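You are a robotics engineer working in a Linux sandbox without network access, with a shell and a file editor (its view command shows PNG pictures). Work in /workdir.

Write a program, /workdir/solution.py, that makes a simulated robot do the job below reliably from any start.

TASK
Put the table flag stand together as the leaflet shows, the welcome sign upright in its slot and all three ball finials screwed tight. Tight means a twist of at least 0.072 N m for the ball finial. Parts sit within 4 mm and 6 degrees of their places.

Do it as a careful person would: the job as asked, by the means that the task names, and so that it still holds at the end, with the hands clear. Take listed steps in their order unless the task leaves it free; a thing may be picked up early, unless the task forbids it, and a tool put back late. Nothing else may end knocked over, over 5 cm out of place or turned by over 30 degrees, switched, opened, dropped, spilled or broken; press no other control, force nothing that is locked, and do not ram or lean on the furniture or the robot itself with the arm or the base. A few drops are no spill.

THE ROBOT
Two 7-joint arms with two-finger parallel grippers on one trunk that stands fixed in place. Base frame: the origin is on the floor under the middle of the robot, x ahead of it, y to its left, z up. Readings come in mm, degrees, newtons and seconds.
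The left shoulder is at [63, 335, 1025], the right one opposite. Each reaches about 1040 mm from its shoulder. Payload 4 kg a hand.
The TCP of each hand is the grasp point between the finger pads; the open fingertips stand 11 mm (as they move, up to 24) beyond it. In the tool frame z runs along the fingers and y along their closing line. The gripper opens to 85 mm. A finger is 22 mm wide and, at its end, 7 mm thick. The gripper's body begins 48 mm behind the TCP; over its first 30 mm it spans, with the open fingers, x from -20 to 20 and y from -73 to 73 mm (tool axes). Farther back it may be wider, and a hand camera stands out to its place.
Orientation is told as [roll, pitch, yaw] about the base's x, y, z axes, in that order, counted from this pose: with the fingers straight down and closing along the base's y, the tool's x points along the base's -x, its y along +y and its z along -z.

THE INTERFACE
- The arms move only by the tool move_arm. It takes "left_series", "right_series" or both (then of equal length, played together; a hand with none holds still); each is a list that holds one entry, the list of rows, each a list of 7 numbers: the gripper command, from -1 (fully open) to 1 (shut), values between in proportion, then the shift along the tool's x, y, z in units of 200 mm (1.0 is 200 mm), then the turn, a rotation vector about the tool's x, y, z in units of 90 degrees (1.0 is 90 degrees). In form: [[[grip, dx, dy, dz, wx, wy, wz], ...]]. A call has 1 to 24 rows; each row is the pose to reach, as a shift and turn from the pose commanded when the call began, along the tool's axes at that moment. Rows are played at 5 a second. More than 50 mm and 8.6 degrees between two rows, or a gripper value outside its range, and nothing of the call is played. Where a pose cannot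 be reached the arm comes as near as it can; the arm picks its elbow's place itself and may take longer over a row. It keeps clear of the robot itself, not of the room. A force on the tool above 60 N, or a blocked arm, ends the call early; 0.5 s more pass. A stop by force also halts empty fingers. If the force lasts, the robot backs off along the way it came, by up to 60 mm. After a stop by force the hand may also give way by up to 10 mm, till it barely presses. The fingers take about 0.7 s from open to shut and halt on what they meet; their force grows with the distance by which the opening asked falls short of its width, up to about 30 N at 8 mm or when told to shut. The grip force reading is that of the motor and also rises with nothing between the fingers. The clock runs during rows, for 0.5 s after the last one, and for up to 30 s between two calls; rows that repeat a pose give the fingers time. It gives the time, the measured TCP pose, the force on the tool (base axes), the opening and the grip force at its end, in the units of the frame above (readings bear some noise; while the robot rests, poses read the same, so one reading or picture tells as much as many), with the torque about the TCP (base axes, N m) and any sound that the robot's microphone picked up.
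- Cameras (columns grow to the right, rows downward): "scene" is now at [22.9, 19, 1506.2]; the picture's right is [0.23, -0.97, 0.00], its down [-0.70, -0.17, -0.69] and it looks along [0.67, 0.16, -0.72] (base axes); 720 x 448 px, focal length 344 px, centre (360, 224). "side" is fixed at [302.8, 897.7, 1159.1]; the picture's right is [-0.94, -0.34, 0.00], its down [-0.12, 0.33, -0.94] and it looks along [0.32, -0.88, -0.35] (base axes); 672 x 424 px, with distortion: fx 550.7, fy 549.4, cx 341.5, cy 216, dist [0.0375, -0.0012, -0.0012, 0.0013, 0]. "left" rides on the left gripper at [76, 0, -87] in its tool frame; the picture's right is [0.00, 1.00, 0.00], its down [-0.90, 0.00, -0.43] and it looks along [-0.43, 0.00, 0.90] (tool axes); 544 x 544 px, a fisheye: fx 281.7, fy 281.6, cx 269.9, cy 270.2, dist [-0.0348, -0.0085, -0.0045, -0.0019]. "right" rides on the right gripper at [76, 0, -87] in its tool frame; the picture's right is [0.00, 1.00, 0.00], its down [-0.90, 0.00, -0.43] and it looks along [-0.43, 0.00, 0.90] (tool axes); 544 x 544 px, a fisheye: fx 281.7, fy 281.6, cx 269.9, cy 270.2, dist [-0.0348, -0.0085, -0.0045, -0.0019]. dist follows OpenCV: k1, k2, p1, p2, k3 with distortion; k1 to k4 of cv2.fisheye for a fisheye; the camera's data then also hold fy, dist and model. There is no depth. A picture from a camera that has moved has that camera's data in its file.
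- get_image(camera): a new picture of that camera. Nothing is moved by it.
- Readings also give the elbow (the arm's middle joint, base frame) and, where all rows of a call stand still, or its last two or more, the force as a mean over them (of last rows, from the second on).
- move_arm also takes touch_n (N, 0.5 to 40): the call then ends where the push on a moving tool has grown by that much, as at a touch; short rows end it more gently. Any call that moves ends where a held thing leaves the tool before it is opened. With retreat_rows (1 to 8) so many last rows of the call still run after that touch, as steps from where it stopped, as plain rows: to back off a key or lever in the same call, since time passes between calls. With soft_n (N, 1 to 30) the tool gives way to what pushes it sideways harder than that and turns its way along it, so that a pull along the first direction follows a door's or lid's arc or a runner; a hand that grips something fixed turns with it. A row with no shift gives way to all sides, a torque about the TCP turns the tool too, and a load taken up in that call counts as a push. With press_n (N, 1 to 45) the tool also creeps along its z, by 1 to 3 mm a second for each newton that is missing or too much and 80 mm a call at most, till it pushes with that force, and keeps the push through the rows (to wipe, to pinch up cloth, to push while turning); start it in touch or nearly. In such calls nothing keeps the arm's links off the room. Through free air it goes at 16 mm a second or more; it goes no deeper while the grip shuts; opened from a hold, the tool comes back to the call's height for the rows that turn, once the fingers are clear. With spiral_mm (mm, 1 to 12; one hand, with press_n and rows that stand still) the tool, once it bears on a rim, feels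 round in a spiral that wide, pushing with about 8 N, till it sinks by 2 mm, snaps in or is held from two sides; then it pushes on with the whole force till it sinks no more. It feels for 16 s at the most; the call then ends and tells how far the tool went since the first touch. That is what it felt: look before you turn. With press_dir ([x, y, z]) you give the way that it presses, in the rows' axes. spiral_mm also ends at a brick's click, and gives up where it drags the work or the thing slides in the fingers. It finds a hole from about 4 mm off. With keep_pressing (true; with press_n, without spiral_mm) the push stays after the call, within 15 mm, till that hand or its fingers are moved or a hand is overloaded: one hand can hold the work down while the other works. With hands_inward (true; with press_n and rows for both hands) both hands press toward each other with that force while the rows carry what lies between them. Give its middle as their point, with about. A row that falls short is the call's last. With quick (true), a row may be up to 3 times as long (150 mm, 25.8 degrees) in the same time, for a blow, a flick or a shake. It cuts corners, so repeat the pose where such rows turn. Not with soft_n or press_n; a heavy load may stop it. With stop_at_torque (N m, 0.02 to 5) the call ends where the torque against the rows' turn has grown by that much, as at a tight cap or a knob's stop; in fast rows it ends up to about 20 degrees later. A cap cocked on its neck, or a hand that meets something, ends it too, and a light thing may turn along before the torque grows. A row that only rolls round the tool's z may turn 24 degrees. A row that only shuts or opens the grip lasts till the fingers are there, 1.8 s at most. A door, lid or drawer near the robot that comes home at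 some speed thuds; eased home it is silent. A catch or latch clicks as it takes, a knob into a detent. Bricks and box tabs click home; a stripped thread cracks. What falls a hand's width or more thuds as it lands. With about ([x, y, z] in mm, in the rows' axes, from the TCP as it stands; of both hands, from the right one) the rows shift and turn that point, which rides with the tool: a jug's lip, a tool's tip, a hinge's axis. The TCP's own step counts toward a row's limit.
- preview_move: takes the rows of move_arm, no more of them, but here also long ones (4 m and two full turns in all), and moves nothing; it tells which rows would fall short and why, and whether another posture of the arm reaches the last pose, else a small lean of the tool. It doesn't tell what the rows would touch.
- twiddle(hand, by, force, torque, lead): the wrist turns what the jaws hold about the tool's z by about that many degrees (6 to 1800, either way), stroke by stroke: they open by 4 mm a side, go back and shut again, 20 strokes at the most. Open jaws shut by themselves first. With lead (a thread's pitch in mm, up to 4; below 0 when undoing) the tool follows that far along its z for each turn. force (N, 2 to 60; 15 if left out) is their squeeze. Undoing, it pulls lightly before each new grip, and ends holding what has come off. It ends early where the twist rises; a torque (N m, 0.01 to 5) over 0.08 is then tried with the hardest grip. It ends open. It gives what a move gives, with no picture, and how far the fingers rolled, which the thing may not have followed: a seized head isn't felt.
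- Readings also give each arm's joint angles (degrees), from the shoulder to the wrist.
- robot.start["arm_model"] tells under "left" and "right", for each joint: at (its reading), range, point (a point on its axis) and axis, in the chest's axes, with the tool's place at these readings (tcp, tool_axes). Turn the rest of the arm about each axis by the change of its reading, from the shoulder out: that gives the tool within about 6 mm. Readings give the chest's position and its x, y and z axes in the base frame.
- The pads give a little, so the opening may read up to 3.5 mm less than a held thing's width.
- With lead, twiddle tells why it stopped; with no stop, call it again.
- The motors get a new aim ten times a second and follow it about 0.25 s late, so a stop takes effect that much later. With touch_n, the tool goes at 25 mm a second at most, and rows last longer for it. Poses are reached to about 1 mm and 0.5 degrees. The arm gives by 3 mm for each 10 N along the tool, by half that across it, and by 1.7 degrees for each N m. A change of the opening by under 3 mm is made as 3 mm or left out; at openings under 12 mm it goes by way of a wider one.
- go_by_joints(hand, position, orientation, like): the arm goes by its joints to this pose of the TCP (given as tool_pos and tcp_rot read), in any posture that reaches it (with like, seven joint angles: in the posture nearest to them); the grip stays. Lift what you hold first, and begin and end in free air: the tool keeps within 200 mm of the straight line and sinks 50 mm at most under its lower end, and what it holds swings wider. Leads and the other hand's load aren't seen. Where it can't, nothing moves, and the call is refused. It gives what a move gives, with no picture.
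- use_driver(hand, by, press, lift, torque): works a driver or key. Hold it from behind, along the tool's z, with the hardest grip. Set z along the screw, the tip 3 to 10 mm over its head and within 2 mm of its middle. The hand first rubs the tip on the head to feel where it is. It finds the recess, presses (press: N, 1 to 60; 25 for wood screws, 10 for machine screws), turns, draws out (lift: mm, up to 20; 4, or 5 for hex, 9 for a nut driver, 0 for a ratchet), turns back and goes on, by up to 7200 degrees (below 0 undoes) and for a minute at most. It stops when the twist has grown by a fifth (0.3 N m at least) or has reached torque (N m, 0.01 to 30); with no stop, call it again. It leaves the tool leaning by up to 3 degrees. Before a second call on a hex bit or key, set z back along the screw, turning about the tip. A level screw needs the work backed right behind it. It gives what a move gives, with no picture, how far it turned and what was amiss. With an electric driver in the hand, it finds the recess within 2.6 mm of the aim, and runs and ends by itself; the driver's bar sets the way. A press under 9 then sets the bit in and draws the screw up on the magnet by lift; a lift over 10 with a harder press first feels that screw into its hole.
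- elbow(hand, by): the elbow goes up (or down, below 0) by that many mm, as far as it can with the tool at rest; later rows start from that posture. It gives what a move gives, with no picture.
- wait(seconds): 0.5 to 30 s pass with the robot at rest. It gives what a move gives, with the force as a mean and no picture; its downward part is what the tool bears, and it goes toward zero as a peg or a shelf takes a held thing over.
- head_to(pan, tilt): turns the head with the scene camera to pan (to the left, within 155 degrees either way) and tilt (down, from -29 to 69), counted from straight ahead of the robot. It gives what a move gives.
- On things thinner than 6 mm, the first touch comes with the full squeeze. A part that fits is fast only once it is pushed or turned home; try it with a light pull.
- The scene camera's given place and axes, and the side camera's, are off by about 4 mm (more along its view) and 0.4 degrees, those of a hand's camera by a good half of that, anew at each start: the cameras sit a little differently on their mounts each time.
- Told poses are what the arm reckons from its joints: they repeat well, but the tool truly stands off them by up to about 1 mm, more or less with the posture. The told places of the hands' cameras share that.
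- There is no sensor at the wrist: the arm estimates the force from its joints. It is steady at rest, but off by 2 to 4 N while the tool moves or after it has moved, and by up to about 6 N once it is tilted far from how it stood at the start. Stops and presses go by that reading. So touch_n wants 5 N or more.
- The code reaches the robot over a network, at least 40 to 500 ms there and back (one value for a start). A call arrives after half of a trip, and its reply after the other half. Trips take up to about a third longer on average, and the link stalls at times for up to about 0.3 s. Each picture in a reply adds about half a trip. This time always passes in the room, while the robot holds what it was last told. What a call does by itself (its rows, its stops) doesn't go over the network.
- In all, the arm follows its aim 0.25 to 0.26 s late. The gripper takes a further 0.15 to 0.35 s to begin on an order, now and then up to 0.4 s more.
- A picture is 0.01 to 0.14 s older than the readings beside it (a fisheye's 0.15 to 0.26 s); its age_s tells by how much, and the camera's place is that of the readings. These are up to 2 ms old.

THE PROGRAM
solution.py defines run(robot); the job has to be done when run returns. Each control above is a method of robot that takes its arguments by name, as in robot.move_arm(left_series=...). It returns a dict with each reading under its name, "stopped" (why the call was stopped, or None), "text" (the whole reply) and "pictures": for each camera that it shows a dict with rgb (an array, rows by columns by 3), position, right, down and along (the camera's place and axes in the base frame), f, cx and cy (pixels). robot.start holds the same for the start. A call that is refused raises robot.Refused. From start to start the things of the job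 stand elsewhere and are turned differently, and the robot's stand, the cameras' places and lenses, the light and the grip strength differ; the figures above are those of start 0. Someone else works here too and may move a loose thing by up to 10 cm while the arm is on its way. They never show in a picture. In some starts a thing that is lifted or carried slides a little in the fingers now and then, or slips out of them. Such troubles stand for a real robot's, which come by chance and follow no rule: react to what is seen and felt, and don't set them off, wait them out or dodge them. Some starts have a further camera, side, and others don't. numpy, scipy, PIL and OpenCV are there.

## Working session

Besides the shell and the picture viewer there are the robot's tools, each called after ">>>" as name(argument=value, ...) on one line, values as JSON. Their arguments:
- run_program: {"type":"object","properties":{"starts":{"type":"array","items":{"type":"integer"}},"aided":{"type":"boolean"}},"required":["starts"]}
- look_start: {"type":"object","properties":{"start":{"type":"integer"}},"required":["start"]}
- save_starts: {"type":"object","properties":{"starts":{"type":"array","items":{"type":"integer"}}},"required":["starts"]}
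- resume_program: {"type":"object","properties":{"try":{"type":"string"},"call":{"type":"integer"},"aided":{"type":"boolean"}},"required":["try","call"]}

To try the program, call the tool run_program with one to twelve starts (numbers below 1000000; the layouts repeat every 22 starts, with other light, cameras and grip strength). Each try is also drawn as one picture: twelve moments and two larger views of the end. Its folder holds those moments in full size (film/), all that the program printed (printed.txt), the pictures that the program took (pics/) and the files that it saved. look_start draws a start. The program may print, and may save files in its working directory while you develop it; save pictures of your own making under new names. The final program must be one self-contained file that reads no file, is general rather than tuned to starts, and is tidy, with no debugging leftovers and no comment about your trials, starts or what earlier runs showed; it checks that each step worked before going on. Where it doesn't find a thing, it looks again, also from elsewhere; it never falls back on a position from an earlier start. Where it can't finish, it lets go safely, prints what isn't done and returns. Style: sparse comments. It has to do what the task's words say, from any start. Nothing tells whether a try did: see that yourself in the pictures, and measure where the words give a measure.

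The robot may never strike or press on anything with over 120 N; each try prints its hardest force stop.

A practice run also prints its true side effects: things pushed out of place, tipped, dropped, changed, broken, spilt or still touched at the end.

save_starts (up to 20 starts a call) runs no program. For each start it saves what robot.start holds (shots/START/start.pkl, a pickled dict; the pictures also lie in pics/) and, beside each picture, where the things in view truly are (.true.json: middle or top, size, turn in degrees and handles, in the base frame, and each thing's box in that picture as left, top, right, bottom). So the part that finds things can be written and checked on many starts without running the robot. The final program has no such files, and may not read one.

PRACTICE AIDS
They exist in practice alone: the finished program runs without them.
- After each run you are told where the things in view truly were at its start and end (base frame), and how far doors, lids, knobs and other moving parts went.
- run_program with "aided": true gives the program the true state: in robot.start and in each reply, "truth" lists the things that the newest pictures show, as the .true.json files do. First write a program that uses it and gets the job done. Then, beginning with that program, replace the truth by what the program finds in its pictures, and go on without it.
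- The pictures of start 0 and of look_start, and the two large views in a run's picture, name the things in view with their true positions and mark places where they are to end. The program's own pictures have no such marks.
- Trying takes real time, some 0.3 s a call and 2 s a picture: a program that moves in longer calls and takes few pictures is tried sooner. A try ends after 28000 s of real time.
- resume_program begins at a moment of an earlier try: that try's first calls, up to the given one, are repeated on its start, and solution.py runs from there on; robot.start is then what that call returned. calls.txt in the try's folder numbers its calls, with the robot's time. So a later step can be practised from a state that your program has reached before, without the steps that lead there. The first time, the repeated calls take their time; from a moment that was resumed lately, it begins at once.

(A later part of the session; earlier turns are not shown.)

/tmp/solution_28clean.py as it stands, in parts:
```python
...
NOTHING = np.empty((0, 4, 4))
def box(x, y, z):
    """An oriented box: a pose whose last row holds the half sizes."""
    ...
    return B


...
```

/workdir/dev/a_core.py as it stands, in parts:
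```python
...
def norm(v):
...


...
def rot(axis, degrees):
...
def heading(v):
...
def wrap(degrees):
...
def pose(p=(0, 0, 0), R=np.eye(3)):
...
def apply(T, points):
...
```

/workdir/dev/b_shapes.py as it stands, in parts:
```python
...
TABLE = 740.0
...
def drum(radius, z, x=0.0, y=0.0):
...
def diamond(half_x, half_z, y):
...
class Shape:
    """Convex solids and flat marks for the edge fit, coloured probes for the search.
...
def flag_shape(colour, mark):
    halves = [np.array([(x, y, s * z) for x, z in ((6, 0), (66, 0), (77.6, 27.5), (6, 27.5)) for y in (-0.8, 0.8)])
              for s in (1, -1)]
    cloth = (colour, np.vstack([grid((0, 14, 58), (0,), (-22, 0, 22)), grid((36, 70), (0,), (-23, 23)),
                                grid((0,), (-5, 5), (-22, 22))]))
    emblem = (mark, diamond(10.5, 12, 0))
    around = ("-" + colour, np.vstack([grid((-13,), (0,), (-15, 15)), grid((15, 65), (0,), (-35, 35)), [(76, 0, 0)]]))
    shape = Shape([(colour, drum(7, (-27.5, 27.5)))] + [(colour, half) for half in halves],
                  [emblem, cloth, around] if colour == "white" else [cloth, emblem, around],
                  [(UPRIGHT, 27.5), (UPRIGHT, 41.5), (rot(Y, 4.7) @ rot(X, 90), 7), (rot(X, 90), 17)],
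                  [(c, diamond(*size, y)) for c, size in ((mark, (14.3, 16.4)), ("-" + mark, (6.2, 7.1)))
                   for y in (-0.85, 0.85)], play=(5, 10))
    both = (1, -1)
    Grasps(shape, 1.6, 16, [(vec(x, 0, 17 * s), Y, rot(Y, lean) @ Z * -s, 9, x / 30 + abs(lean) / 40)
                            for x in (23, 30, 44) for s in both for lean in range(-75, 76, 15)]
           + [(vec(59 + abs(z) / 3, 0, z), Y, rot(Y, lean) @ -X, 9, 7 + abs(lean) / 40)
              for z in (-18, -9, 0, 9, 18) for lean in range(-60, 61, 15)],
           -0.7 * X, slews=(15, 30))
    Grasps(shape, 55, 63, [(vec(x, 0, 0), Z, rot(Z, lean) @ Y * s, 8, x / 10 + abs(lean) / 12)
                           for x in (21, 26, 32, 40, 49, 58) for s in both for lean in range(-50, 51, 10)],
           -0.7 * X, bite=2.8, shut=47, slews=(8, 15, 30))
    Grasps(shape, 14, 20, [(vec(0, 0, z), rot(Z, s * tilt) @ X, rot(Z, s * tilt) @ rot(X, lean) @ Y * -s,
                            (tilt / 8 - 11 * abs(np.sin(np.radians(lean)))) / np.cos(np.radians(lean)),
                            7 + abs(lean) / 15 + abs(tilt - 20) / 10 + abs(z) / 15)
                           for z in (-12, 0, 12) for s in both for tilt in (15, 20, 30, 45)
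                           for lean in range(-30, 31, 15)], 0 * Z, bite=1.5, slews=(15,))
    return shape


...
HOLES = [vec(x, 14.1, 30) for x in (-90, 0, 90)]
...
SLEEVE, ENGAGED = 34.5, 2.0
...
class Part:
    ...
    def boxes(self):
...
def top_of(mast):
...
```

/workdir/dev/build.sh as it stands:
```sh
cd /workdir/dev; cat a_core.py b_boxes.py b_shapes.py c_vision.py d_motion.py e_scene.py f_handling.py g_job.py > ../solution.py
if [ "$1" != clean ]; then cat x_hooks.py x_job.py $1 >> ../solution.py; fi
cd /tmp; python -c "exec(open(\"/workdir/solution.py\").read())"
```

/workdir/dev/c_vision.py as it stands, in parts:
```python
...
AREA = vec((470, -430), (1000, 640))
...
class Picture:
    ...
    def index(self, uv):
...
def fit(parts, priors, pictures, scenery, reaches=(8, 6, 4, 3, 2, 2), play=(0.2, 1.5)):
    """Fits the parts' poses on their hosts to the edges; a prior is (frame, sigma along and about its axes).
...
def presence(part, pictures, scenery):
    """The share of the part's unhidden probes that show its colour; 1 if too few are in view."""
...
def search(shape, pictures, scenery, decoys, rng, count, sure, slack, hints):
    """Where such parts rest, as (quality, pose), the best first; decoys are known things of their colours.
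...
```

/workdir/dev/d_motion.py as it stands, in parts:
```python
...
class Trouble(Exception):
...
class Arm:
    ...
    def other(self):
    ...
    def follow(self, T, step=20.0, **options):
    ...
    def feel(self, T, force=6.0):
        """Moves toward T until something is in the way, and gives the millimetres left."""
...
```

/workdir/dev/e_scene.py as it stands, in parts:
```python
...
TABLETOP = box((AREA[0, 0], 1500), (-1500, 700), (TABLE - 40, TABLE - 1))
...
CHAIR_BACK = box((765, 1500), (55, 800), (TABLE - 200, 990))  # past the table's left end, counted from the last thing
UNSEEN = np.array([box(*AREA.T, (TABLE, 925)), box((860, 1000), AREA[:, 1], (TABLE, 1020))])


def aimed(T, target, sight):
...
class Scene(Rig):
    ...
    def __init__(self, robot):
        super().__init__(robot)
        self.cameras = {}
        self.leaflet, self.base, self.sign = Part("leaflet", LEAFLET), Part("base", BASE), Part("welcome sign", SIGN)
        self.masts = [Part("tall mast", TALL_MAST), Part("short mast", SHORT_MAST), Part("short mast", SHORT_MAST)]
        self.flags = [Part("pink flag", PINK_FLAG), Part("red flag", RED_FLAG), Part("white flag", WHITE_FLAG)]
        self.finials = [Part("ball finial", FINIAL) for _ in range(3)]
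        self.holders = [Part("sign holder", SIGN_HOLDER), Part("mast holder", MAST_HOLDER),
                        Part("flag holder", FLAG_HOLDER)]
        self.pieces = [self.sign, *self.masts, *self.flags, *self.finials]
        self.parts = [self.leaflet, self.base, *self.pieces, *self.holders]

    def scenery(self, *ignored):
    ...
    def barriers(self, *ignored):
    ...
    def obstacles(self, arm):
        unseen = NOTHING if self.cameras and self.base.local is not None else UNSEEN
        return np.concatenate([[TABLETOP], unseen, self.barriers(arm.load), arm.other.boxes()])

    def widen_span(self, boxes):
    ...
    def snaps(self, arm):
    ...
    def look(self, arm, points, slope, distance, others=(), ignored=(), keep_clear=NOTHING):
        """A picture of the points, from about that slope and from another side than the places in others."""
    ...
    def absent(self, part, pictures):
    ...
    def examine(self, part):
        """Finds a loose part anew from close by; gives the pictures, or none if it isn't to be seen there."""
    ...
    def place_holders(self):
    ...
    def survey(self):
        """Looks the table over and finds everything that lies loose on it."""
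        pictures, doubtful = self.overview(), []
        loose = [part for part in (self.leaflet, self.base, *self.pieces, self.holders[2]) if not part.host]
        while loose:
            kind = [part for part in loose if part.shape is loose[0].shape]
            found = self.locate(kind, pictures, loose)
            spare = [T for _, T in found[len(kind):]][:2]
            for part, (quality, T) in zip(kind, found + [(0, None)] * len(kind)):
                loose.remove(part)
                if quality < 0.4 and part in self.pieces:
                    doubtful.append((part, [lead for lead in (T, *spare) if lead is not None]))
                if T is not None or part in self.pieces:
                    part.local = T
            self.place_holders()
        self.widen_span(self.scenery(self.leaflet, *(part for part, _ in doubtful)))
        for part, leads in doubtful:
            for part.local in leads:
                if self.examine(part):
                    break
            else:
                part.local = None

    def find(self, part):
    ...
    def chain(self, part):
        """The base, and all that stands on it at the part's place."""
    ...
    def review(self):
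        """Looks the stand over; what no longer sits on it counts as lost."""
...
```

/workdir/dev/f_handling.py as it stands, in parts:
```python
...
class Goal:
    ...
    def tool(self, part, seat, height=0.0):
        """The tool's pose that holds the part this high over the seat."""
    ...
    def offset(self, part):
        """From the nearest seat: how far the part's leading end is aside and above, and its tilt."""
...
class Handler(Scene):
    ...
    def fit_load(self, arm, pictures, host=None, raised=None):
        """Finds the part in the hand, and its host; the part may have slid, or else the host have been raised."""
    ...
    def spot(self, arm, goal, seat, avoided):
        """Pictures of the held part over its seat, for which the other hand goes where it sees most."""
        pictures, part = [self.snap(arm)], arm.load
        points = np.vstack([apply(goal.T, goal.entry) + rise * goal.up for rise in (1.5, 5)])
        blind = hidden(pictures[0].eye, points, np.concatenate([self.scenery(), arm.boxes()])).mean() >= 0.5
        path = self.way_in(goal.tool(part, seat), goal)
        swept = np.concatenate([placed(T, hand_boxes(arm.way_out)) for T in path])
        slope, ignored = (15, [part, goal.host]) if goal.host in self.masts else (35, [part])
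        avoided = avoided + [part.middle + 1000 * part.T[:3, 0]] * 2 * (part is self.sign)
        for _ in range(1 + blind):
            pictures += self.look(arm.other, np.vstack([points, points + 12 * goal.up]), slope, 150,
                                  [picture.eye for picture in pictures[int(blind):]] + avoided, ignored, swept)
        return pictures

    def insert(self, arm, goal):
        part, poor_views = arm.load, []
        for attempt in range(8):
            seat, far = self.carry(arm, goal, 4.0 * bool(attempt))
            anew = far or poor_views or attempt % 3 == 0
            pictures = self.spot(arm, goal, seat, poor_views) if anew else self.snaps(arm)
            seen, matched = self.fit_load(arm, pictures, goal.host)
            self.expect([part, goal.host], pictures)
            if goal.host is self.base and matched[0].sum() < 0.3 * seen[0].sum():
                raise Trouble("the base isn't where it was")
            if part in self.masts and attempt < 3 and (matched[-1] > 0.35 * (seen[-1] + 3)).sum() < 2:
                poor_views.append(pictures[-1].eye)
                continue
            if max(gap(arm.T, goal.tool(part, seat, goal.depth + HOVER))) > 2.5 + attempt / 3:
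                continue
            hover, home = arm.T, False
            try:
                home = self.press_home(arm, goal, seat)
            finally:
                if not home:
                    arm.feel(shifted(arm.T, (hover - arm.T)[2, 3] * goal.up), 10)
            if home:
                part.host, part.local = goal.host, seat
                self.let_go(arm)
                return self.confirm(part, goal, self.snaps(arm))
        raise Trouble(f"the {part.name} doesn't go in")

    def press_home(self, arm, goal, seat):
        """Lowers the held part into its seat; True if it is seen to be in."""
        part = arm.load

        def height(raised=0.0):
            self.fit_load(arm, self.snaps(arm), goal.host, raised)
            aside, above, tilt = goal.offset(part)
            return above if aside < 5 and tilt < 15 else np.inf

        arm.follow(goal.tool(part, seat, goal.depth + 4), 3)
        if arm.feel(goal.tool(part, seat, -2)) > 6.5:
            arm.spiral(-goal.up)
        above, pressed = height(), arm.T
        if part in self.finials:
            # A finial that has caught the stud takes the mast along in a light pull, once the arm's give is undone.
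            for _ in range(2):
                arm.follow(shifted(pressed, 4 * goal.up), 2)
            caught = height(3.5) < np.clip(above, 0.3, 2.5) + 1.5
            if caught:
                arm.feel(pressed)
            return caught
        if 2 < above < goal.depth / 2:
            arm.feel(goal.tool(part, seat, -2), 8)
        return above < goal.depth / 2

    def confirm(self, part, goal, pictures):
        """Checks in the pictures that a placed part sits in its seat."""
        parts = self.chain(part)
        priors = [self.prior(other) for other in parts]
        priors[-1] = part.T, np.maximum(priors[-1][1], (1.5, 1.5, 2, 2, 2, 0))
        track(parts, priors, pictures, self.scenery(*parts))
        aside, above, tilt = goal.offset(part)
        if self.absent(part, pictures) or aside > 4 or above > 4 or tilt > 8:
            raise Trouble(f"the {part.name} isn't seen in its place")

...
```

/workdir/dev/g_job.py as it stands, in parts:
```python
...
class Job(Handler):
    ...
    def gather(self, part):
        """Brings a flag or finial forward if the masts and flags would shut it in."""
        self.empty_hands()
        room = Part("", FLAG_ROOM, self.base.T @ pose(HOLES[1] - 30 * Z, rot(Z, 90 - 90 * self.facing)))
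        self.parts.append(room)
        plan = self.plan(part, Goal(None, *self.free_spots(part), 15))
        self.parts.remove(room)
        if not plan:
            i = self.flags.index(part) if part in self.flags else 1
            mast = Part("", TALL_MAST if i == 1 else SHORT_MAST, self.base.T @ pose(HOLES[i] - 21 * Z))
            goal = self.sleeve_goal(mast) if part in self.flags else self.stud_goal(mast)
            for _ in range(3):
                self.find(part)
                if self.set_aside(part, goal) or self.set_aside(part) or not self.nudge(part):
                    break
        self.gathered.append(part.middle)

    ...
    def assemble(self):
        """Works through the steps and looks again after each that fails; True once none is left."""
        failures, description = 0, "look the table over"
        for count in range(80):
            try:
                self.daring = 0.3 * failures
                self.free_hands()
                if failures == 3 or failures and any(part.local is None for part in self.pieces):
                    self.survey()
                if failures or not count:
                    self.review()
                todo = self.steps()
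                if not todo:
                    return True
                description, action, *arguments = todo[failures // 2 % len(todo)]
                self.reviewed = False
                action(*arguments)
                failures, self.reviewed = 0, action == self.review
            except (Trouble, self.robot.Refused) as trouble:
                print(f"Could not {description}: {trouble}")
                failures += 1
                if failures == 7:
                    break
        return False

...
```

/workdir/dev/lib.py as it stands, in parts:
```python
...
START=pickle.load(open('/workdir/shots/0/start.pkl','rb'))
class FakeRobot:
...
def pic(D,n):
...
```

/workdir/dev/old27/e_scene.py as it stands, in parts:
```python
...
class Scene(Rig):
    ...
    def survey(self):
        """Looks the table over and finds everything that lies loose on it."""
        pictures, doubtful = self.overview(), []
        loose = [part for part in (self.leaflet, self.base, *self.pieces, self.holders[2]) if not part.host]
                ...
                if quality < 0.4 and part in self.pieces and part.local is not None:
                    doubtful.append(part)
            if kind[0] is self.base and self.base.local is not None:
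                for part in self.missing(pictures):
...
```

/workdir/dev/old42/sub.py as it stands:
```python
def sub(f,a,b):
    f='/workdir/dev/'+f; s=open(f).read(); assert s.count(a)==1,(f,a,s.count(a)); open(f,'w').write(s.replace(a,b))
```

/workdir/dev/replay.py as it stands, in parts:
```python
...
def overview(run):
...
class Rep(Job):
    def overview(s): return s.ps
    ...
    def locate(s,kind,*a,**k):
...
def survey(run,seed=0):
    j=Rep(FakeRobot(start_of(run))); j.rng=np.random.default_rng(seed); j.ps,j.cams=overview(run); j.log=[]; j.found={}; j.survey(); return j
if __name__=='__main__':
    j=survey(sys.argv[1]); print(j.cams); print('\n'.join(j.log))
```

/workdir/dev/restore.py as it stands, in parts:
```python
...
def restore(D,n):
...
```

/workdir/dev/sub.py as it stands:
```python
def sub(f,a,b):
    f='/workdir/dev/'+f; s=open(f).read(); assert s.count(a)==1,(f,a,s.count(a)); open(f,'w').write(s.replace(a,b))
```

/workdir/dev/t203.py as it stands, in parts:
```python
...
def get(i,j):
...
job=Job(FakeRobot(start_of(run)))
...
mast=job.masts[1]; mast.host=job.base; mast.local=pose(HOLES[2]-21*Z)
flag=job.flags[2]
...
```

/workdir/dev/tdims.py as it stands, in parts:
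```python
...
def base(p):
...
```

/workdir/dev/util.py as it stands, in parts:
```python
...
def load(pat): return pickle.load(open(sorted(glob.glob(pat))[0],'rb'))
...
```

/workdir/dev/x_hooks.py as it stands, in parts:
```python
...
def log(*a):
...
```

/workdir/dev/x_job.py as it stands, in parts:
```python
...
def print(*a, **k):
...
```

```bash
cd /workdir/dev; export OMP_NUM_THREADS=1; cat > tsv2.py <<'EOF'
# search for the flags in recorded overviews
from replay import *
def world(D):
    ps=[pic(D,n) for n in range(1,13)]; truth={}
    for p in ps:
        for t in p.truth: truth[t['name']]=t
    return ps,truth,pic(D,13).parts
def run(Ds,names):
    rows=[]
    for D in Ds:
        if os.path.exists(D+'/p013.pkl'): ps,truth,parts=world(D)
        else:
            ps,_=overview(D.split('/')[-1]); parts=survey(D.split('/')[-1]).parts
            truth={t['name']:t for t in json.load(open('/workdir/shots/%s/pics/000_scene.true.json'%D.split('start')[1]))['things']}
        j=Job(FakeRobot(START))
        for p,q in zip(j.parts[:6],parts): p.local=q.local
        j.place_holders(); out=[]
        for f in j.flags:
            r=j.locate([f],ps,j.flags+j.finials); t=truth.get(f.name)
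            if r: f.local=r[0][1]
            if not t: continue
            d=[norm(apply(T,f.shape.middle)-t['centre']) for q,T in r]
            right=max([q for (q,_),e in zip(r,d) if e<8],default=0); wrong=max([q for (q,_),e in zip(r,d) if e>25],default=0)
            rows.append((j.flags.index(f),right,wrong)); out+=['%.2f/%.2f'%(right,wrong)]
        if min(r[1]-r[2] for r in rows[-3:])<.15: print(D[-12:],*out,flush=True)
    A=np.array(rows)
    for i in range(3):
        B=A[A[:,0]==i]; print(i,len(B),'right',np.percentile(B[:,1],[0,5,20,50]),'wrong',np.percentile(B[:,2],[50,90,100]),'lost',(B[:,1]<=B[:,2]).sum(),'doubt',(B[:,1]<.4).sum())
if __name__=='__main__':
    run(['/workdir/runs/045_start211']+sorted(glob.glob('/workdir/runs/04[04]_*')+glob.glob('/workdir/runs/039_*')),0)
EOF
time python tsv2.py
```

```text
045_start211 0.39/0.00 0.00/0.19 0.00/0.22
039_start101 0.49/0.00 0.00/0.21 0.38/0.00
039_start104 0.54/0.00 0.00/0.23 0.82/0.00
040_start106 0.48/0.14 0.00/0.20 0.81/0.00
040_start115 0.48/0.00 0.00/0.25 0.43/0.00
044_start137 0.52/0.00 0.00/0.28 0.41/0.00
0 37 right [0.39 0.47 0.5  0.55] wrong [0.   0.22 0.31] lost 0 doubt 1
1 37 right [0.   0.   0.4  0.45] wrong [0.   0.2  0.28] lost 6 doubt 8
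2 37 right [0.   0.24 0.35 0.43] wrong [0.   0.   0.22] lost 1 doubt 15
real	2m9.173s
user	2m5.966s
sys	0m3.084s
```

```bash
cd /workdir/dev; export OMP_NUM_THREADS=1; cat > e.py <<'EOF'
from sub import sub
sub('b_shapes.py',"""    emblem = (mark, diamond(10.5, 12, 0))
""","""    emblem = (mark if colour == "white" else "-" + colour, diamond(10.5, 12, 0))
""")
EOF
python e.py; time python tsv2.py
```

```text
045_start211 0.00/0.23 0.53/0.22 0.00/0.23
039_start101 0.00/0.31 0.63/0.27 0.38/0.00
039_start104 0.00/0.30 0.73/0.27 0.82/0.00
039_start105 0.00/0.30 0.79/0.00 0.28/0.00
/039_start96 0.00/0.27 0.61/0.20 0.39/0.00
/039_start99 0.00/0.29 0.65/0.24 0.74/0.00
040_start107 0.00/0.29 0.82/0.00 0.24/0.00
040_start108 0.00/0.29 0.63/0.25 0.33/0.00
040_start109 0.00/0.26 0.57/0.22 0.82/0.00
040_start115 0.00/0.25 0.58/0.27 0.41/0.00
044_start130 0.00/0.28 0.59/0.26 0.35/0.00
044_start131 0.00/0.27 0.57/0.22 0.77/0.00
044_start137 0.00/0.27 0.60/0.30 0.40/0.00
0 37 right [0.   0.   0.   0.57] wrong [0.27 0.3  0.31] lost 13 doubt 13
1 37 right [0.53 0.55 0.59 0.63] wrong [0.23 0.27 0.3 ] lost 0 doubt 0
2 37 right [0.   0.24 0.35 0.41] wrong [0.   0.   0.23] lost 1 doubt 15
real	2m10.654s
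user	2m7.307s
sys	0m3.316s
```

```bash
cd /workdir/dev; export OMP_NUM_THREADS=1; cp old45/b_shapes.py .; cat > e.py <<'EOF'
from sub import sub
sub('b_shapes.py',"""[emblem, cloth, around] if colour == "white" else [cloth, emblem, around]""","""[emblem, cloth, around] if colour == "white" else [cloth, around]""")
EOF
python e.py; time python tsv2.py
```

```text
045_start211 0.58/0.28 0.57/0.00 0.30/0.22
0 37 right [0.58 0.63 0.66 0.7 ] wrong [0.2  0.34 0.42] lost 0 doubt 0
1 37 right [0.57 0.58 0.61 0.66] wrong [0.   0.26 0.31] lost 0 doubt 0
2 37 right [0.21 0.27 0.34 0.43] wrong [0.   0.   0.22] lost 0 doubt 15
real	1m54.393s
user	1m51.619s
sys	0m2.744s
```

```bash
cd /workdir/dev; export OMP_NUM_THREADS=1; cat > e.py <<'EOF'
from sub import sub
sub('tsv2.py',"""            right=max(""","""            for (q,T),e in zip(r,d):
                if e>25 and q>.3: print('   wrong',f.name,'%.2f'%q,apply(T,f.shape.middle),min((norm(apply(T,f.shape.middle)-u['centre']),k) for k,u in truth.items()))
            if r and d[0]<8 and abs(wrap(heading(r[0][1][:3,0])-t['yaw']))>20: print('   YAW',D[-12:],f.name,heading(r[0][1][:3,0]),t['yaw'],t['tilt'])
            right=max(""")
sub('tsv2.py',"""sorted(glob.glob('/workdir/runs/04[04]_*')+glob.glob('/workdir/runs/039_*'))""","""sorted(glob.glob('/workdir/runs/04[04]_*')+glob.glob('/workdir/runs/03[589]_*'))""")
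EOF
python e.py; time python tsv2.py
```

```text
045_start211 0.58/0.28 0.57/0.00 0.30/0.22
   wrong pink flag 0.39 [ 800.41 -234.44  737.82] (39.64937963250594, 'pink flag')
   wrong pink flag 0.35 [ 721.07 -317.07  739.42] (36.95869289451268, 'pink flag')
   wrong pink flag 0.36 [ 798.5  -252.2   750.31] (29.005138271273662, 'pink flag')
   wrong pink flag 0.37 [ 712.07 -223.66  753.21] (33.482994732841775, 'pink flag')
   wrong pink flag 0.33 [ 800.16 -250.07  747.66] (31.747996187695936, 'pink flag')
   wrong pink flag 0.41 [825.49  37.39 739.78] (36.542360260266335, 'pink flag')
   wrong pink flag 0.36 [ 800.56 -231.5   740.94] (35.965534266924095, 'pink flag')
   wrong pink flag 0.35 [ 720.45 -319.09  737.88] (39.34382203283999, 'pink flag')
   wrong red flag 0.31 [ 570.55 -185.12  745.88] (35.03555788740562, 'red flag')
   wrong pink flag 0.42 [825.3   38.3  736.42] (39.2244987218116, 'pink flag')
0 57 right [0.58 0.62 0.66 0.69] wrong [0.2  0.35 0.42] lost 0 doubt 0
1 57 right [0.57 0.58 0.61 0.66] wrong [0.   0.27 0.31] lost 0 doubt 0
2 57 right [0.21 0.26 0.34 0.43] wrong [0.   0.   0.22] lost 0 doubt 23
real	2m45.046s
user	2m40.734s
sys	0m4.247s
```

```bash
cd /workdir/dev; export OMP_NUM_THREADS=1; cat > tex2.py <<'EOF'
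# close-up search for lying flags, from a rough place
from restore import *
import re
rows=[]
for f in sorted(glob.glob('/workdir/runs/0[34]*/log.txt')):
    D=os.path.dirname(f)
    if D.split('/')[-1][:3]<'035': continue
    for l in open(f):
        m=re.search(r'examine (red|pink) flag True p(\d+) .* tilt \d+/(\d+)',l)
        if m and 20<int(m.group(3))<160: rows.append((D,m.group(1),int(m.group(2))))
print(len(rows)); out=[]
for D,c,n in rows[::max(1,len(rows)//45)]:
    j=restore(D,n); ps=[pic(D,n-1),pic(D,n)]; part=j.flags[c=='red']; part.local=None
    ts=[t for t in ps[0].truth+ps[1].truth if t['name']==part.name]
    r=j.locate([part],ps,sure=.55,slack=1.5); t=ts[0]
    q,T=r[0] if r else (0,np.eye(4))
    e=norm(apply(T,part.shape.middle)-t['centre']); y=abs(wrap(heading(T[:3,0])-t['yaw'])); out.append((q,e,y))
    if e>4 or y>10: print(D[-12:],n,c,np.array(out[-1]),t['tilt'])
print(np.percentile(out,[0,10,50,90],axis=0))
EOF
time python tex2.py; cp b_shapes.py /tmp/b_new.py; cp old45/b_shapes.py .; python tex2.py; cp /tmp/b_new.py b_shapes.py
```

```text
42
[[0.54 0.2  0.01]
 [0.74 0.53 0.04]
 [0.81 0.9  0.18]
 [0.83 1.49 0.4 ]]
42
[[0.51 0.2  0.  ]
 [0.7  0.57 0.05]
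 [0.79 0.91 0.2 ]
 [0.81 1.44 0.43]]
real	0m14.644s
user	0m13.970s
sys	0m0.579s
```

```bash
cd /workdir/dev; export OMP_NUM_THREADS=1; cat > e.py <<'EOF'
from sub import sub
sub('b_shapes.py',"""    emblem = (mark, diamond(10.5, 12, 0))
""","""    emblem = [(mark, diamond(10.5, 12, 0))] * (colour == "white")
""")
sub('b_shapes.py',"""    shape = Shape([(colour, drum(7, (-27.5, 27.5)))] + [(colour, half) for half in halves],
                  [emblem, cloth, around] if colour == "white" else [cloth, around],
""","""    shape = Shape([(colour, drum(7, (-27.5, 27.5)))] + [(colour, half) for half in halves], [*emblem, cloth, around],
""")
sub('e_scene.py',"""UNSEEN = np.array([box(*AREA.T, (TABLE, 925)), box((860, 1000), AREA[:, 1], (TABLE, 1020))])
""","""UNSEEN = np.array([box(*AREA.T, (TABLE, 925)), box((860, 1000), AREA[:, 1], (TABLE, 1020))])
UNSURE = np.array([box(*AREA.T, (TABLE, TABLE + 70))])  # where a small part may stand until it is found
""")
sub('e_scene.py',"""        self.cameras = {}
""","""        self.cameras, self.unknown = {}, UNSEEN
""")
sub('e_scene.py',"""        unseen = NOTHING if self.cameras and self.base.local is not None else UNSEEN
        return np.concatenate([[TABLETOP], unseen, self.barriers(arm.load), arm.other.boxes()])
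""","""        unknown = UNSEEN if self.base.local is None else self.unknown
        return np.concatenate([[TABLETOP], unknown, self.barriers(arm.load), arm.other.boxes()])
""")
sub('e_scene.py',"self.cameras, self.unknown = {}, UNSEEN","self.cameras, self.unknown = {}, NOTHING")
sub('e_scene.py',"""            spare = [T for _, T in found[len(kind):]][:2]
""","")
sub('e_scene.py',"""                    doubtful.append((part, [lead for lead in (T, *spare) if lead is not None]))
""","""                    doubtful.append(part)
""")
sub('e_scene.py',"""        self.widen_span(self.scenery(self.leaflet, *(part for part, _ in doubtful)))
        for part, leads in doubtful:
            for part.local in leads:
                if self.examine(part):
                    break
            else:
                part.local = None
""","""        self.widen_span(self.scenery(self.leaflet, *doubtful))
        self.unknown = UNSURE
        try:
            while doubtful:
                pictures += self.seek(doubtful.pop(0), pictures, doubtful)
        finally:
            self.unknown = NOTHING

    def seek(self, part, pictures, ignored):
        \"\"\"Tries the likeliest places for a part from close by; gives the pictures that show it.\"\"\"
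        for _, part.local in self.locate([part], pictures, ignored)[:3]:
            nearer = self.examine(part)
            if nearer:
                return nearer
        part.local = None
        return []
""")
sub('g_job.py',"""                if failures == 3 or failures and any(part.local is None for part in self.pieces):
                    self.survey()
                if failures or not count:
                    self.review()
""","""                if failures or not count:
                    for again in range(1 if count else 3):
                        if failures == 3 or any(part.local is None for part in self.pieces):
                            self.survey()
                    self.review()
""")
sub('g_job.py',"for again in range","for _ in range")
sub('f_handling.py',"""        for _ in range(1 + blind):
            pictures += self.look(arm.other, np.vstack([points, points + 12 * goal.up]), slope, 150,
                                  [picture.eye for picture in pictures[int(blind):]] + avoided, ignored, swept)
""","""        own_side = (pictures[0].eye - points[0]) * (1, 1, 0)
        for side in [np.cross(own_side, Z)] * int(blind) + [own_side]:
            others = [picture.eye for picture in pictures[int(blind):]] + [points[0] + side] * (part in self.flags)
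            pictures += self.look(arm.other, np.vstack([points, points + 12 * goal.up]), slope, 150,
                                  others + avoided, ignored, swept)
""")
sub('f_handling.py',"if part in self.masts and attempt < 3 and","if part in self.masts + self.flags and attempt < 3 and")
sub('f_handling.py',"""        if self.absent(part, pictures) or aside > 4 or above > 4 or tilt > 8:
""","""        if self.absent(part, pictures) or self.absent(goal.host, pictures) or aside > 4 or above > 4 or tilt > 8:
""")
EOF
python e.py; cat > t203b.py <<'EOF'
from t203 import *
flag.host=mast; flag.local=pose((top_of(mast)-SLEEVE)*Z,rot(Z,45))
for ij in ((108,109),(110,111),(138,139),(140,141),(148,149)):
    P=get(*ij); parts=job.chain(mast)
    mast.local=pose(HOLES[2]-21*Z)
    seen,m=fit(parts,[*map(job.prior,parts)],P,NOTHING)
    print(ij,'%.2f %.2f'%(presence(mast,P,job.scenery(mast)),presence(flag,P,job.scenery(flag))),seen.sum(1),m.sum(1))
EOF
python t203b.py; cat > tq2.py <<'EOF'
import glob,re,numpy as np
v=[]
for f in sorted(glob.glob('/workdir/runs/0[34]*/log.txt')):
    if f.split('/')[-2][:3]<'035': continue
    for l in open(f):
        m=re.search(r' (fit_load|confirm|inspect) f(\d+) p\S+ .*; (short |tall m) +((?:\d+/\d+ )+).*; ',l)
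        if m:
            a=np.array([x.split('/') for x in m.group(4).split()],int).sum(0); v.append((*a,a[0]/(a[1]+1e-9)))
            if a[0]<.25*(a[1]-20): print(f.split('/')[-2],l[:40],a)
v=np.array(v); print(len(v)); print(np.percentile(v[v[:,1]>30],[0,1,5,50],axis=0))
EOF
python tq2.py
```

```text
{'left': (array([0.14, 0.22, 4.87], dtype=float32), array([-0.72,  1.69,  1.06])), 'right': (array([0.15, 0.2 , 4.83], dtype=float32), array([-1.76,  1.66,  0.27]))}
[714.0, 102.0, 755.0] -89.0
(108, 109) 0.53 0.64 [824  85 255] [499.83  22.58  35.51]
(110, 111) 0.18 0.57 [769  85 280] [439.75   7.84  20.6 ]
(138, 139) 1.00 0.96 [341  83 309] [216.56   5.43  38.81]
(140, 141) 1.00 0.94 [333  85 309] [197.14   5.46  38.54]
(148, 149) 1.00 0.96 [572  69 278] [351.2    3.21  33.27]
035_start81   2036  inspect f143 p225,226 base 230/3 [ 6 52]
035_start83   2531  inspect f150 p266,267 base 233/3 [ 7 54]
037_start82   2145  inspect f3 p1,2 base 210/348 88/ [ 1 46]
037_start82   2163  inspect f5 p7,8 base 190/366 222 [  3 100]
037_start82   2163  inspect f7 p1,2 base 232/408 105 [ 0 42]
037_start82   2193  inspect f8 p9,10 base 169/283 27 [ 2 65]
038_start92   2308  inspect f109 p238,239 base 247/3 [ 5 45]
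040_start107   2336  inspect f151 p246,247 base 78/13 [ 1 25]
5428
[[ 0.         31.          0.        ]
 [12.         31.          0.29411765]
 [17.         34.          0.4       ]
 [39.         61.          0.64      ]]
```

```bash
cd /workdir/dev; export OMP_NUM_THREADS=1; cat > e.py <<'EOF'
from sub import sub
sub('f_handling.py',"""            if goal.host is self.base and matched[0].sum() < 0.3 * seen[0].sum():
                raise Trouble("the base isn't where it was")
""","""            host = self.chain(goal.host).index(goal.host)
            if matched[host].sum() < 0.3 * (seen[host].sum() - 20):
                raise Trouble(f"the {goal.host.name} isn't where it was")
""")
EOF
python e.py; cat > x_part.py <<'EOF'
_ph = Handler.press_home
ENG = [26, 19, 13]
def ph(s, arm, goal, seat):
    part = arm.load
    if part not in s.flags: return _ph(s, arm, goal, seat)
    e = ENG.pop(0); log('RELEASE AT', e)
    arm.follow(goal.tool(part, seat, goal.depth + 4), 3)
    arm.feel(goal.tool(part, seat, goal.depth - e))
    s.fit_load(arm, s.snaps(arm), goal.host, 0.0); goal.offset(part)
    return True
Handler.press_home = ph
_st = Job.steps
def st(s):
    if not ENG or len(ENG) < 3 and s.daring: s.snaps(s.arms[0]); raise Enough
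    return _st(s)
Job.steps = st
EOF
sh build.sh x_part.py
```

```text
(no output)
```

>>> run_program(starts=[211,203], aided=true)

```text
start 211: the program ran to its end; ended at 1026 s after 473 calls; force stops 0; side effects: none; picture: runs/047_start211/film.png
truly, at the start (base frame, mm): flag stand base middle [738.0, 30.0, 755.0], turned 107.0 degrees; short mast middle [607.0, 224.0, 816.0], turned 1.0 degrees; pink flag middle [775.0, -249.0, 767.0], turned -93.0 degrees; tall mast middle [747.0, 226.0, 833.0], turned 1.0 degrees; red flag middle [540.0, -258.0, 767.0], turned -84.0 degrees; short mast middle [677.0, 225.0, 816.0], turned 1.0 degrees; white flag middle [529.0, -100.0, 767.0], turned -39.0 degrees; welcome sign middle [591.0, 33.0, 766.0], turned -77.0 degrees; ball finial middle [525.0, 171.0, 749.0], turned 35.0 degrees; ball finial middle [670.0, -132.0, 749.0], turned 15.0 degrees; ball finial middle [528.0, -25.0, 749.0], turned 48.0 degrees; flag holder middle [649.0, -242.0, 761.0], turned -87.0 degrees; sign holder middle [591.0, 33.0, 748.0], turned -77.0 degrees
truly, at the end (base frame, mm): flag stand base middle [738.0, 30.0, 755.0], turned 107.0 degrees; short mast middle [698.0, 112.0, 818.0], turned 2.0 degrees; pink flag middle [766.0, -28.0, 851.0], turned 63.0 degrees; tall mast middle [724.0, 26.0, 835.0], turned 21.0 degrees; red flag middle [741.0, 57.0, 886.0], turned 62.0 degrees; short mast middle [750.0, -60.0, 818.0], turned -33.0 degrees; white flag middle [714.0, 144.0, 851.0], turned 63.0 degrees; welcome sign middle [761.0, 37.0, 766.0], turned -73.0 degrees; ball finial middle [525.0, 171.0, 749.0], turned 35.0 degrees; ball finial middle [670.0, -132.0, 749.0], turned 15.0 degrees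; ball finial middle [528.0, -25.0, 749.0], turned 48.0 degrees; sign holder middle [591.0, 33.0, 748.0], turned -77.0 degrees; mast holder middle [677.0, 225.0, 754.0], turned -89.0 degrees; leaflet middle [936.0, -32.0, 873.0], turned -88.0 degrees; flag holder middle [649.0, -242.0, 761.0], turned -87.0 degrees
1025 stopped early
1025 cpu 56 pictures 102

start 203: the program ran to its end; ended at 1137 s after 625 calls; force stops 0; side effects: none; picture: runs/047_start203/film.png
truly, at the start (base frame, mm): flag stand base middle [714.0, 102.0, 755.0], turned -89.0 degrees; short mast middle [558.0, 332.0, 816.0], turned -3.0 degrees; pink flag middle [661.0, -138.0, 781.0], turned -96.0 degrees; tall mast middle [698.0, 325.0, 833.0], turned -3.0 degrees; red flag middle [788.0, 88.0, 767.0], turned 92.0 degrees; short mast middle [628.0, 328.0, 816.0], turned -3.0 degrees; white flag middle [602.0, 133.0, 767.0], turned -71.0 degrees; welcome sign middle [635.0, 118.0, 766.0], turned -88.0 degrees; ball finial middle [562.0, 0.0, 749.0], turned -95.0 degrees; ball finial middle [590.0, 214.0, 749.0], turned -85.0 degrees; ball finial middle [531.0, 102.0, 749.0], turned -94.0 degrees; mast holder middle [628.0, 328.0, 754.0], turned -93.0 degrees; sign holder middle [635.0, 118.0, 748.0], turned -88.0 degrees; flag holder middle [668.0, -104.0, 761.0], turned -96.0 degrees
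truly, at the end (base frame, mm): flag stand base middle [714.0, 103.0, 755.0], turned -89.0 degrees; short mast middle [730.0, 13.0, 818.0], turned 17.0 degrees; pink flag middle [752.0, 169.0, 851.0], turned -44.0 degrees; tall mast middle [728.0, 103.0, 835.0], turned -4.0 degrees; red flag middle [763.0, 94.0, 886.0], turned -14.0 degrees; short mast middle [726.0, 193.0, 818.0], turned -38.0 degrees; white flag middle [756.0, -12.0, 851.0], turned -44.0 degrees; welcome sign middle [689.0, 103.0, 766.0], turned 91.0 degrees; ball finial middle [562.0, 0.0, 749.0], turned -95.0 degrees; ball finial middle [590.0, 214.0, 749.0], turned -85.0 degrees; ball finial middle [531.0, 102.0, 749.0], turned -94.0 degrees; sign holder middle [635.0, 118.0, 748.0], turned -88.0 degrees; leaflet middle [947.0, 43.0, 873.0], turned -97.0 degrees; mast holder middle [628.0, 329.0, 754.0], turned -93.0 degrees; flag holder middle [668.0, -104.0, 761.0], turned -96.0 degrees
207 Could not put the sign in its slot: stopped in row 5 (left hand): the held thing left the tool; the commanded pose is now the measured one
1137 stopped early
1137 cpu 67 pictures 135
```

```bash
cd /workdir/runs; for d in 047_start211 047_start203; do echo $d; grep -E "RELEASE|offset|survey|examine .* False|presence" $d/log.txt | cut -c1-120 | tail -28; done; head -20 047_start211/log.txt | cut -c1-150
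```

```text
047_start211
     0 survey 
   166  survey []
   216 presence welcome sign 0.47 [21]
   256  offset [0.8 0.1 0.6]
   265  offset [0.2 0.6 0.7]
   350  offset [ 0.4 -0.4  0.2]
   359  offset [ 0.5 -0.9  0.2]
   473  offset [4.1 0.2 3.7]
   482  offset [ 0.3 -1.2  0.8]
   585  offset [1.2 0.7 0.6]
   594  offset [ 0.3 -1.   0.9]
   716 RELEASE AT 26
   725  offset [ 0.5 36.4  0.8]
   734  offset [0.3 0.7 0.4]
   842 RELEASE AT 19
   850  offset [ 0.8 42.   0.8]
   859  offset [ 0.7 -0.4  1.2]
  1004 RELEASE AT 13
  1011  offset [ 1.  48.2  0.6]
  1021  offset [0.6 0.5 1.4]
047_start203
     0 survey 
    84  survey []
   211 survey 
   285  survey []
   396  offset [ 0.4 -0.2  0.3]
   403  offset [ 0.1 -0.2  0.3]
   482  offset [ 0.2 -0.7  0.3]
   490  offset [ 0.3 -0.7  0.2]
   560  offset [0.5 0.1 0.2]
   567  offset [ 0.2 -0.7  0.1]
   730  offset [ 0.3 11.9  1.8]
   764  offset [ 0.7 -0.8  0.1]
   771  offset [ 0.6 -0.6  0.2]
   900 RELEASE AT 26
   908  offset [ 0.1 36.8  0.1]
   916  offset [0.4 0.3 1. ]
  1012 RELEASE AT 19
  1019  offset [ 1.  42.   0.2]
  1026  offset [ 0.5 -0.2  1.2]
  1120 RELEASE AT 13
  1126  offset [ 0.7 48.3  0.1]
  1134  offset [ 0.6 -0.   1.2]
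     0 survey 
   136 examine welcome sign True p14 [591.7  31.2 768.5] err [ 0.7 -1.8  2.5] yaw 103/-77 tilt 1/0
   166 examine white flag True p16 [529.2 -98.9 768. ] err [0.2 1.1 1. ] yaw -40/-39 tilt 0/0
   166  survey []
   166 review 
   184 examine base True p18 [737.2  29.3 754.8] err [-0.8 -0.7 -0.2] yaw 107/107 tilt 0/0
   184 STEP ['bring the pink flag forward'] cpu 12
   184 STEP ['bring the red flag forward'] cpu 12
   184 STEP ['bring the white flag forward'] cpu 14
   184 STEP ['bring the ball finial forward'] cpu 15
   184 STEP ['bring the ball finial forward'] cpu 16
   184 STEP ['bring the ball finial forward'] cpu 18
   184 STEP ['put the sign in its slot'] cpu 19
   202 examine welcome sign True p20 [590.6  34.5 767.5] err [-0.4  1.5  1.5] yaw 103/-77 tilt 1/0
   202 pick welcome sign left w4 slew 0 lean 29 [588.2  42.9 795.2]
   216 presence welcome sign 0.47 [21]
   222  close_in left open 4.0 off [ 0.4 -0.9  0.1] F [-0.8, -0.3, 0.7] | f1 p21 welcom 19/53 d[ 0.1 -0.6 -0. ] err [-0.4  0.9  1.5] yaw 102/-77 tilt 
   226  fit_load f2 p22 welcom 17/81 d[0.6 0.1 0.1] err [0.3 0.4 1.9] yaw 102/-78 tilt 2/1
   234  carry True lean 30
   249  fit_load f3 p23,24,25 base 251/408 157/298 171/299 d[ 0.5  1.2 -0.9] err [-0.4  0.5 -0.9] yaw 107/107 tilt 0/0; welcom 29/71 55/81 61/81 d[ 0.
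```

```bash
cd /workdir/dev; export OMP_NUM_THREADS=1; cat > e.py <<'EOF'
from sub import sub
sub('f_handling.py',"""        if 2 < above < goal.depth / 2:
            arm.feel(goal.tool(part, seat, -2), 8)
        return above < goal.depth / 2
""","""        entered = goal.depth - above > min(12, goal.depth / 2)  # from there it slides home when let go
        if entered and above > 2:
            arm.feel(goal.tool(part, seat, -2), 8)
        return entered
""")
EOF
python e.py; sh build.sh clean; cp ../solution.py final_v2.py; diff final_v1.py final_v2.py; python -m pyflakes ../solution.py 2>&1 | head; awk 'length>120' ../solution.py
```

```text
417c417
<     emblem = (mark, diamond(10.5, 12, 0))
---
>     emblem = [(mark, diamond(10.5, 12, 0))] * (colour == "white")
419,420c419
<     shape = Shape([(colour, drum(7, (-27.5, 27.5)))] + [(colour, half) for half in halves],
<                   [emblem, cloth, around] if colour == "white" else [cloth, emblem, around],
---
>     shape = Shape([(colour, drum(7, (-27.5, 27.5)))] + [(colour, half) for half in halves], [*emblem, cloth, around],
1094a1094
> UNSURE = np.array([box(*AREA.T, (TABLE, TABLE + 70))])  # where a small part may stand until it is found
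1107c1107
<         self.cameras = {}
---
>         self.cameras, self.unknown = {}, NOTHING
1124,1125c1124,1125
<         unseen = NOTHING if self.cameras and self.base.local is not None else UNSEEN
<         return np.concatenate([[TABLETOP], unseen, self.barriers(arm.load), arm.other.boxes()])
---
>         unknown = UNSEEN if self.base.local is None else self.unknown
>         return np.concatenate([[TABLETOP], unknown, self.barriers(arm.load), arm.other.boxes()])
1284d1283
<             spare = [T for _, T in found[len(kind):]][:2]
1288c1287
<                     doubtful.append((part, [lead for lead in (T, *spare) if lead is not None]))
---
>                     doubtful.append(part)
1292,1298c1291,1306
<         self.widen_span(self.scenery(self.leaflet, *(part for part, _ in doubtful)))
<         for part, leads in doubtful:
<             for part.local in leads:
<                 if self.examine(part):
<                     break
<             else:
<                 part.local = None
---
>         self.widen_span(self.scenery(self.leaflet, *doubtful))
>         self.unknown = UNSURE
>         try:
>             while doubtful:
>                 pictures += self.seek(doubtful.pop(0), pictures, doubtful)
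>         finally:
>             self.unknown = NOTHING
> 
>     def seek(self, part, pictures, ignored):
>         """Tries the likeliest places for a part from close by; gives the pictures that show it."""
>         for _, part.local in self.locate([part], pictures, ignored)[:3]:
>             nearer = self.examine(part)
>             if nearer:
>                 return nearer
>         part.local = None
>         return []
1576c1584,1586
<         for _ in range(1 + blind):
---
>         own_side = (pictures[0].eye - points[0]) * (1, 1, 0)
>         for side in [np.cross(own_side, Z)] * int(blind) + [own_side]:
>             others = [picture.eye for picture in pictures[int(blind):]] + [points[0] + side] * (part in self.flags)
1578c1588
<                                   [picture.eye for picture in pictures[int(blind):]] + avoided, ignored, swept)
---
>                                   others + avoided, ignored, swept)
1589,1591c1599,1602
<             if goal.host is self.base and matched[0].sum() < 0.3 * seen[0].sum():
<                 raise Trouble("the base isn't where it was")
<             if part in self.masts and attempt < 3 and (matched[-1] > 0.35 * (seen[-1] + 3)).sum() < 2:
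---
>             host = self.chain(goal.host).index(goal.host)
>             if matched[host].sum() < 0.3 * (seen[host].sum() - 20):
>                 raise Trouble(f"the {goal.host.name} isn't where it was")
>             if part in self.masts + self.flags and attempt < 3 and (matched[-1] > 0.35 * (seen[-1] + 3)).sum() < 2:
1629c1640,1641
<         if 2 < above < goal.depth / 2:
---
>         entered = goal.depth - above > min(12, goal.depth / 2)  # from there it slides home when let go
>         if entered and above > 2:
1631c1643
<         return above < goal.depth / 2
---
>         return entered
1640c1652
<         if self.absent(part, pictures) or aside > 4 or above > 4 or tilt > 8:
---
>         if self.absent(part, pictures) or self.absent(goal.host, pictures) or aside > 4 or above > 4 or tilt > 8:
2064,2065d2075
<                 if failures == 3 or failures and any(part.local is None for part in self.pieces):
<                     self.survey()
2066a2077,2079
>                     for _ in range(1 if count else 3):
>                         if failures == 3 or any(part.local is None for part in self.pieces):
>                             self.survey()
python3.13: No module named pyflakes
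```

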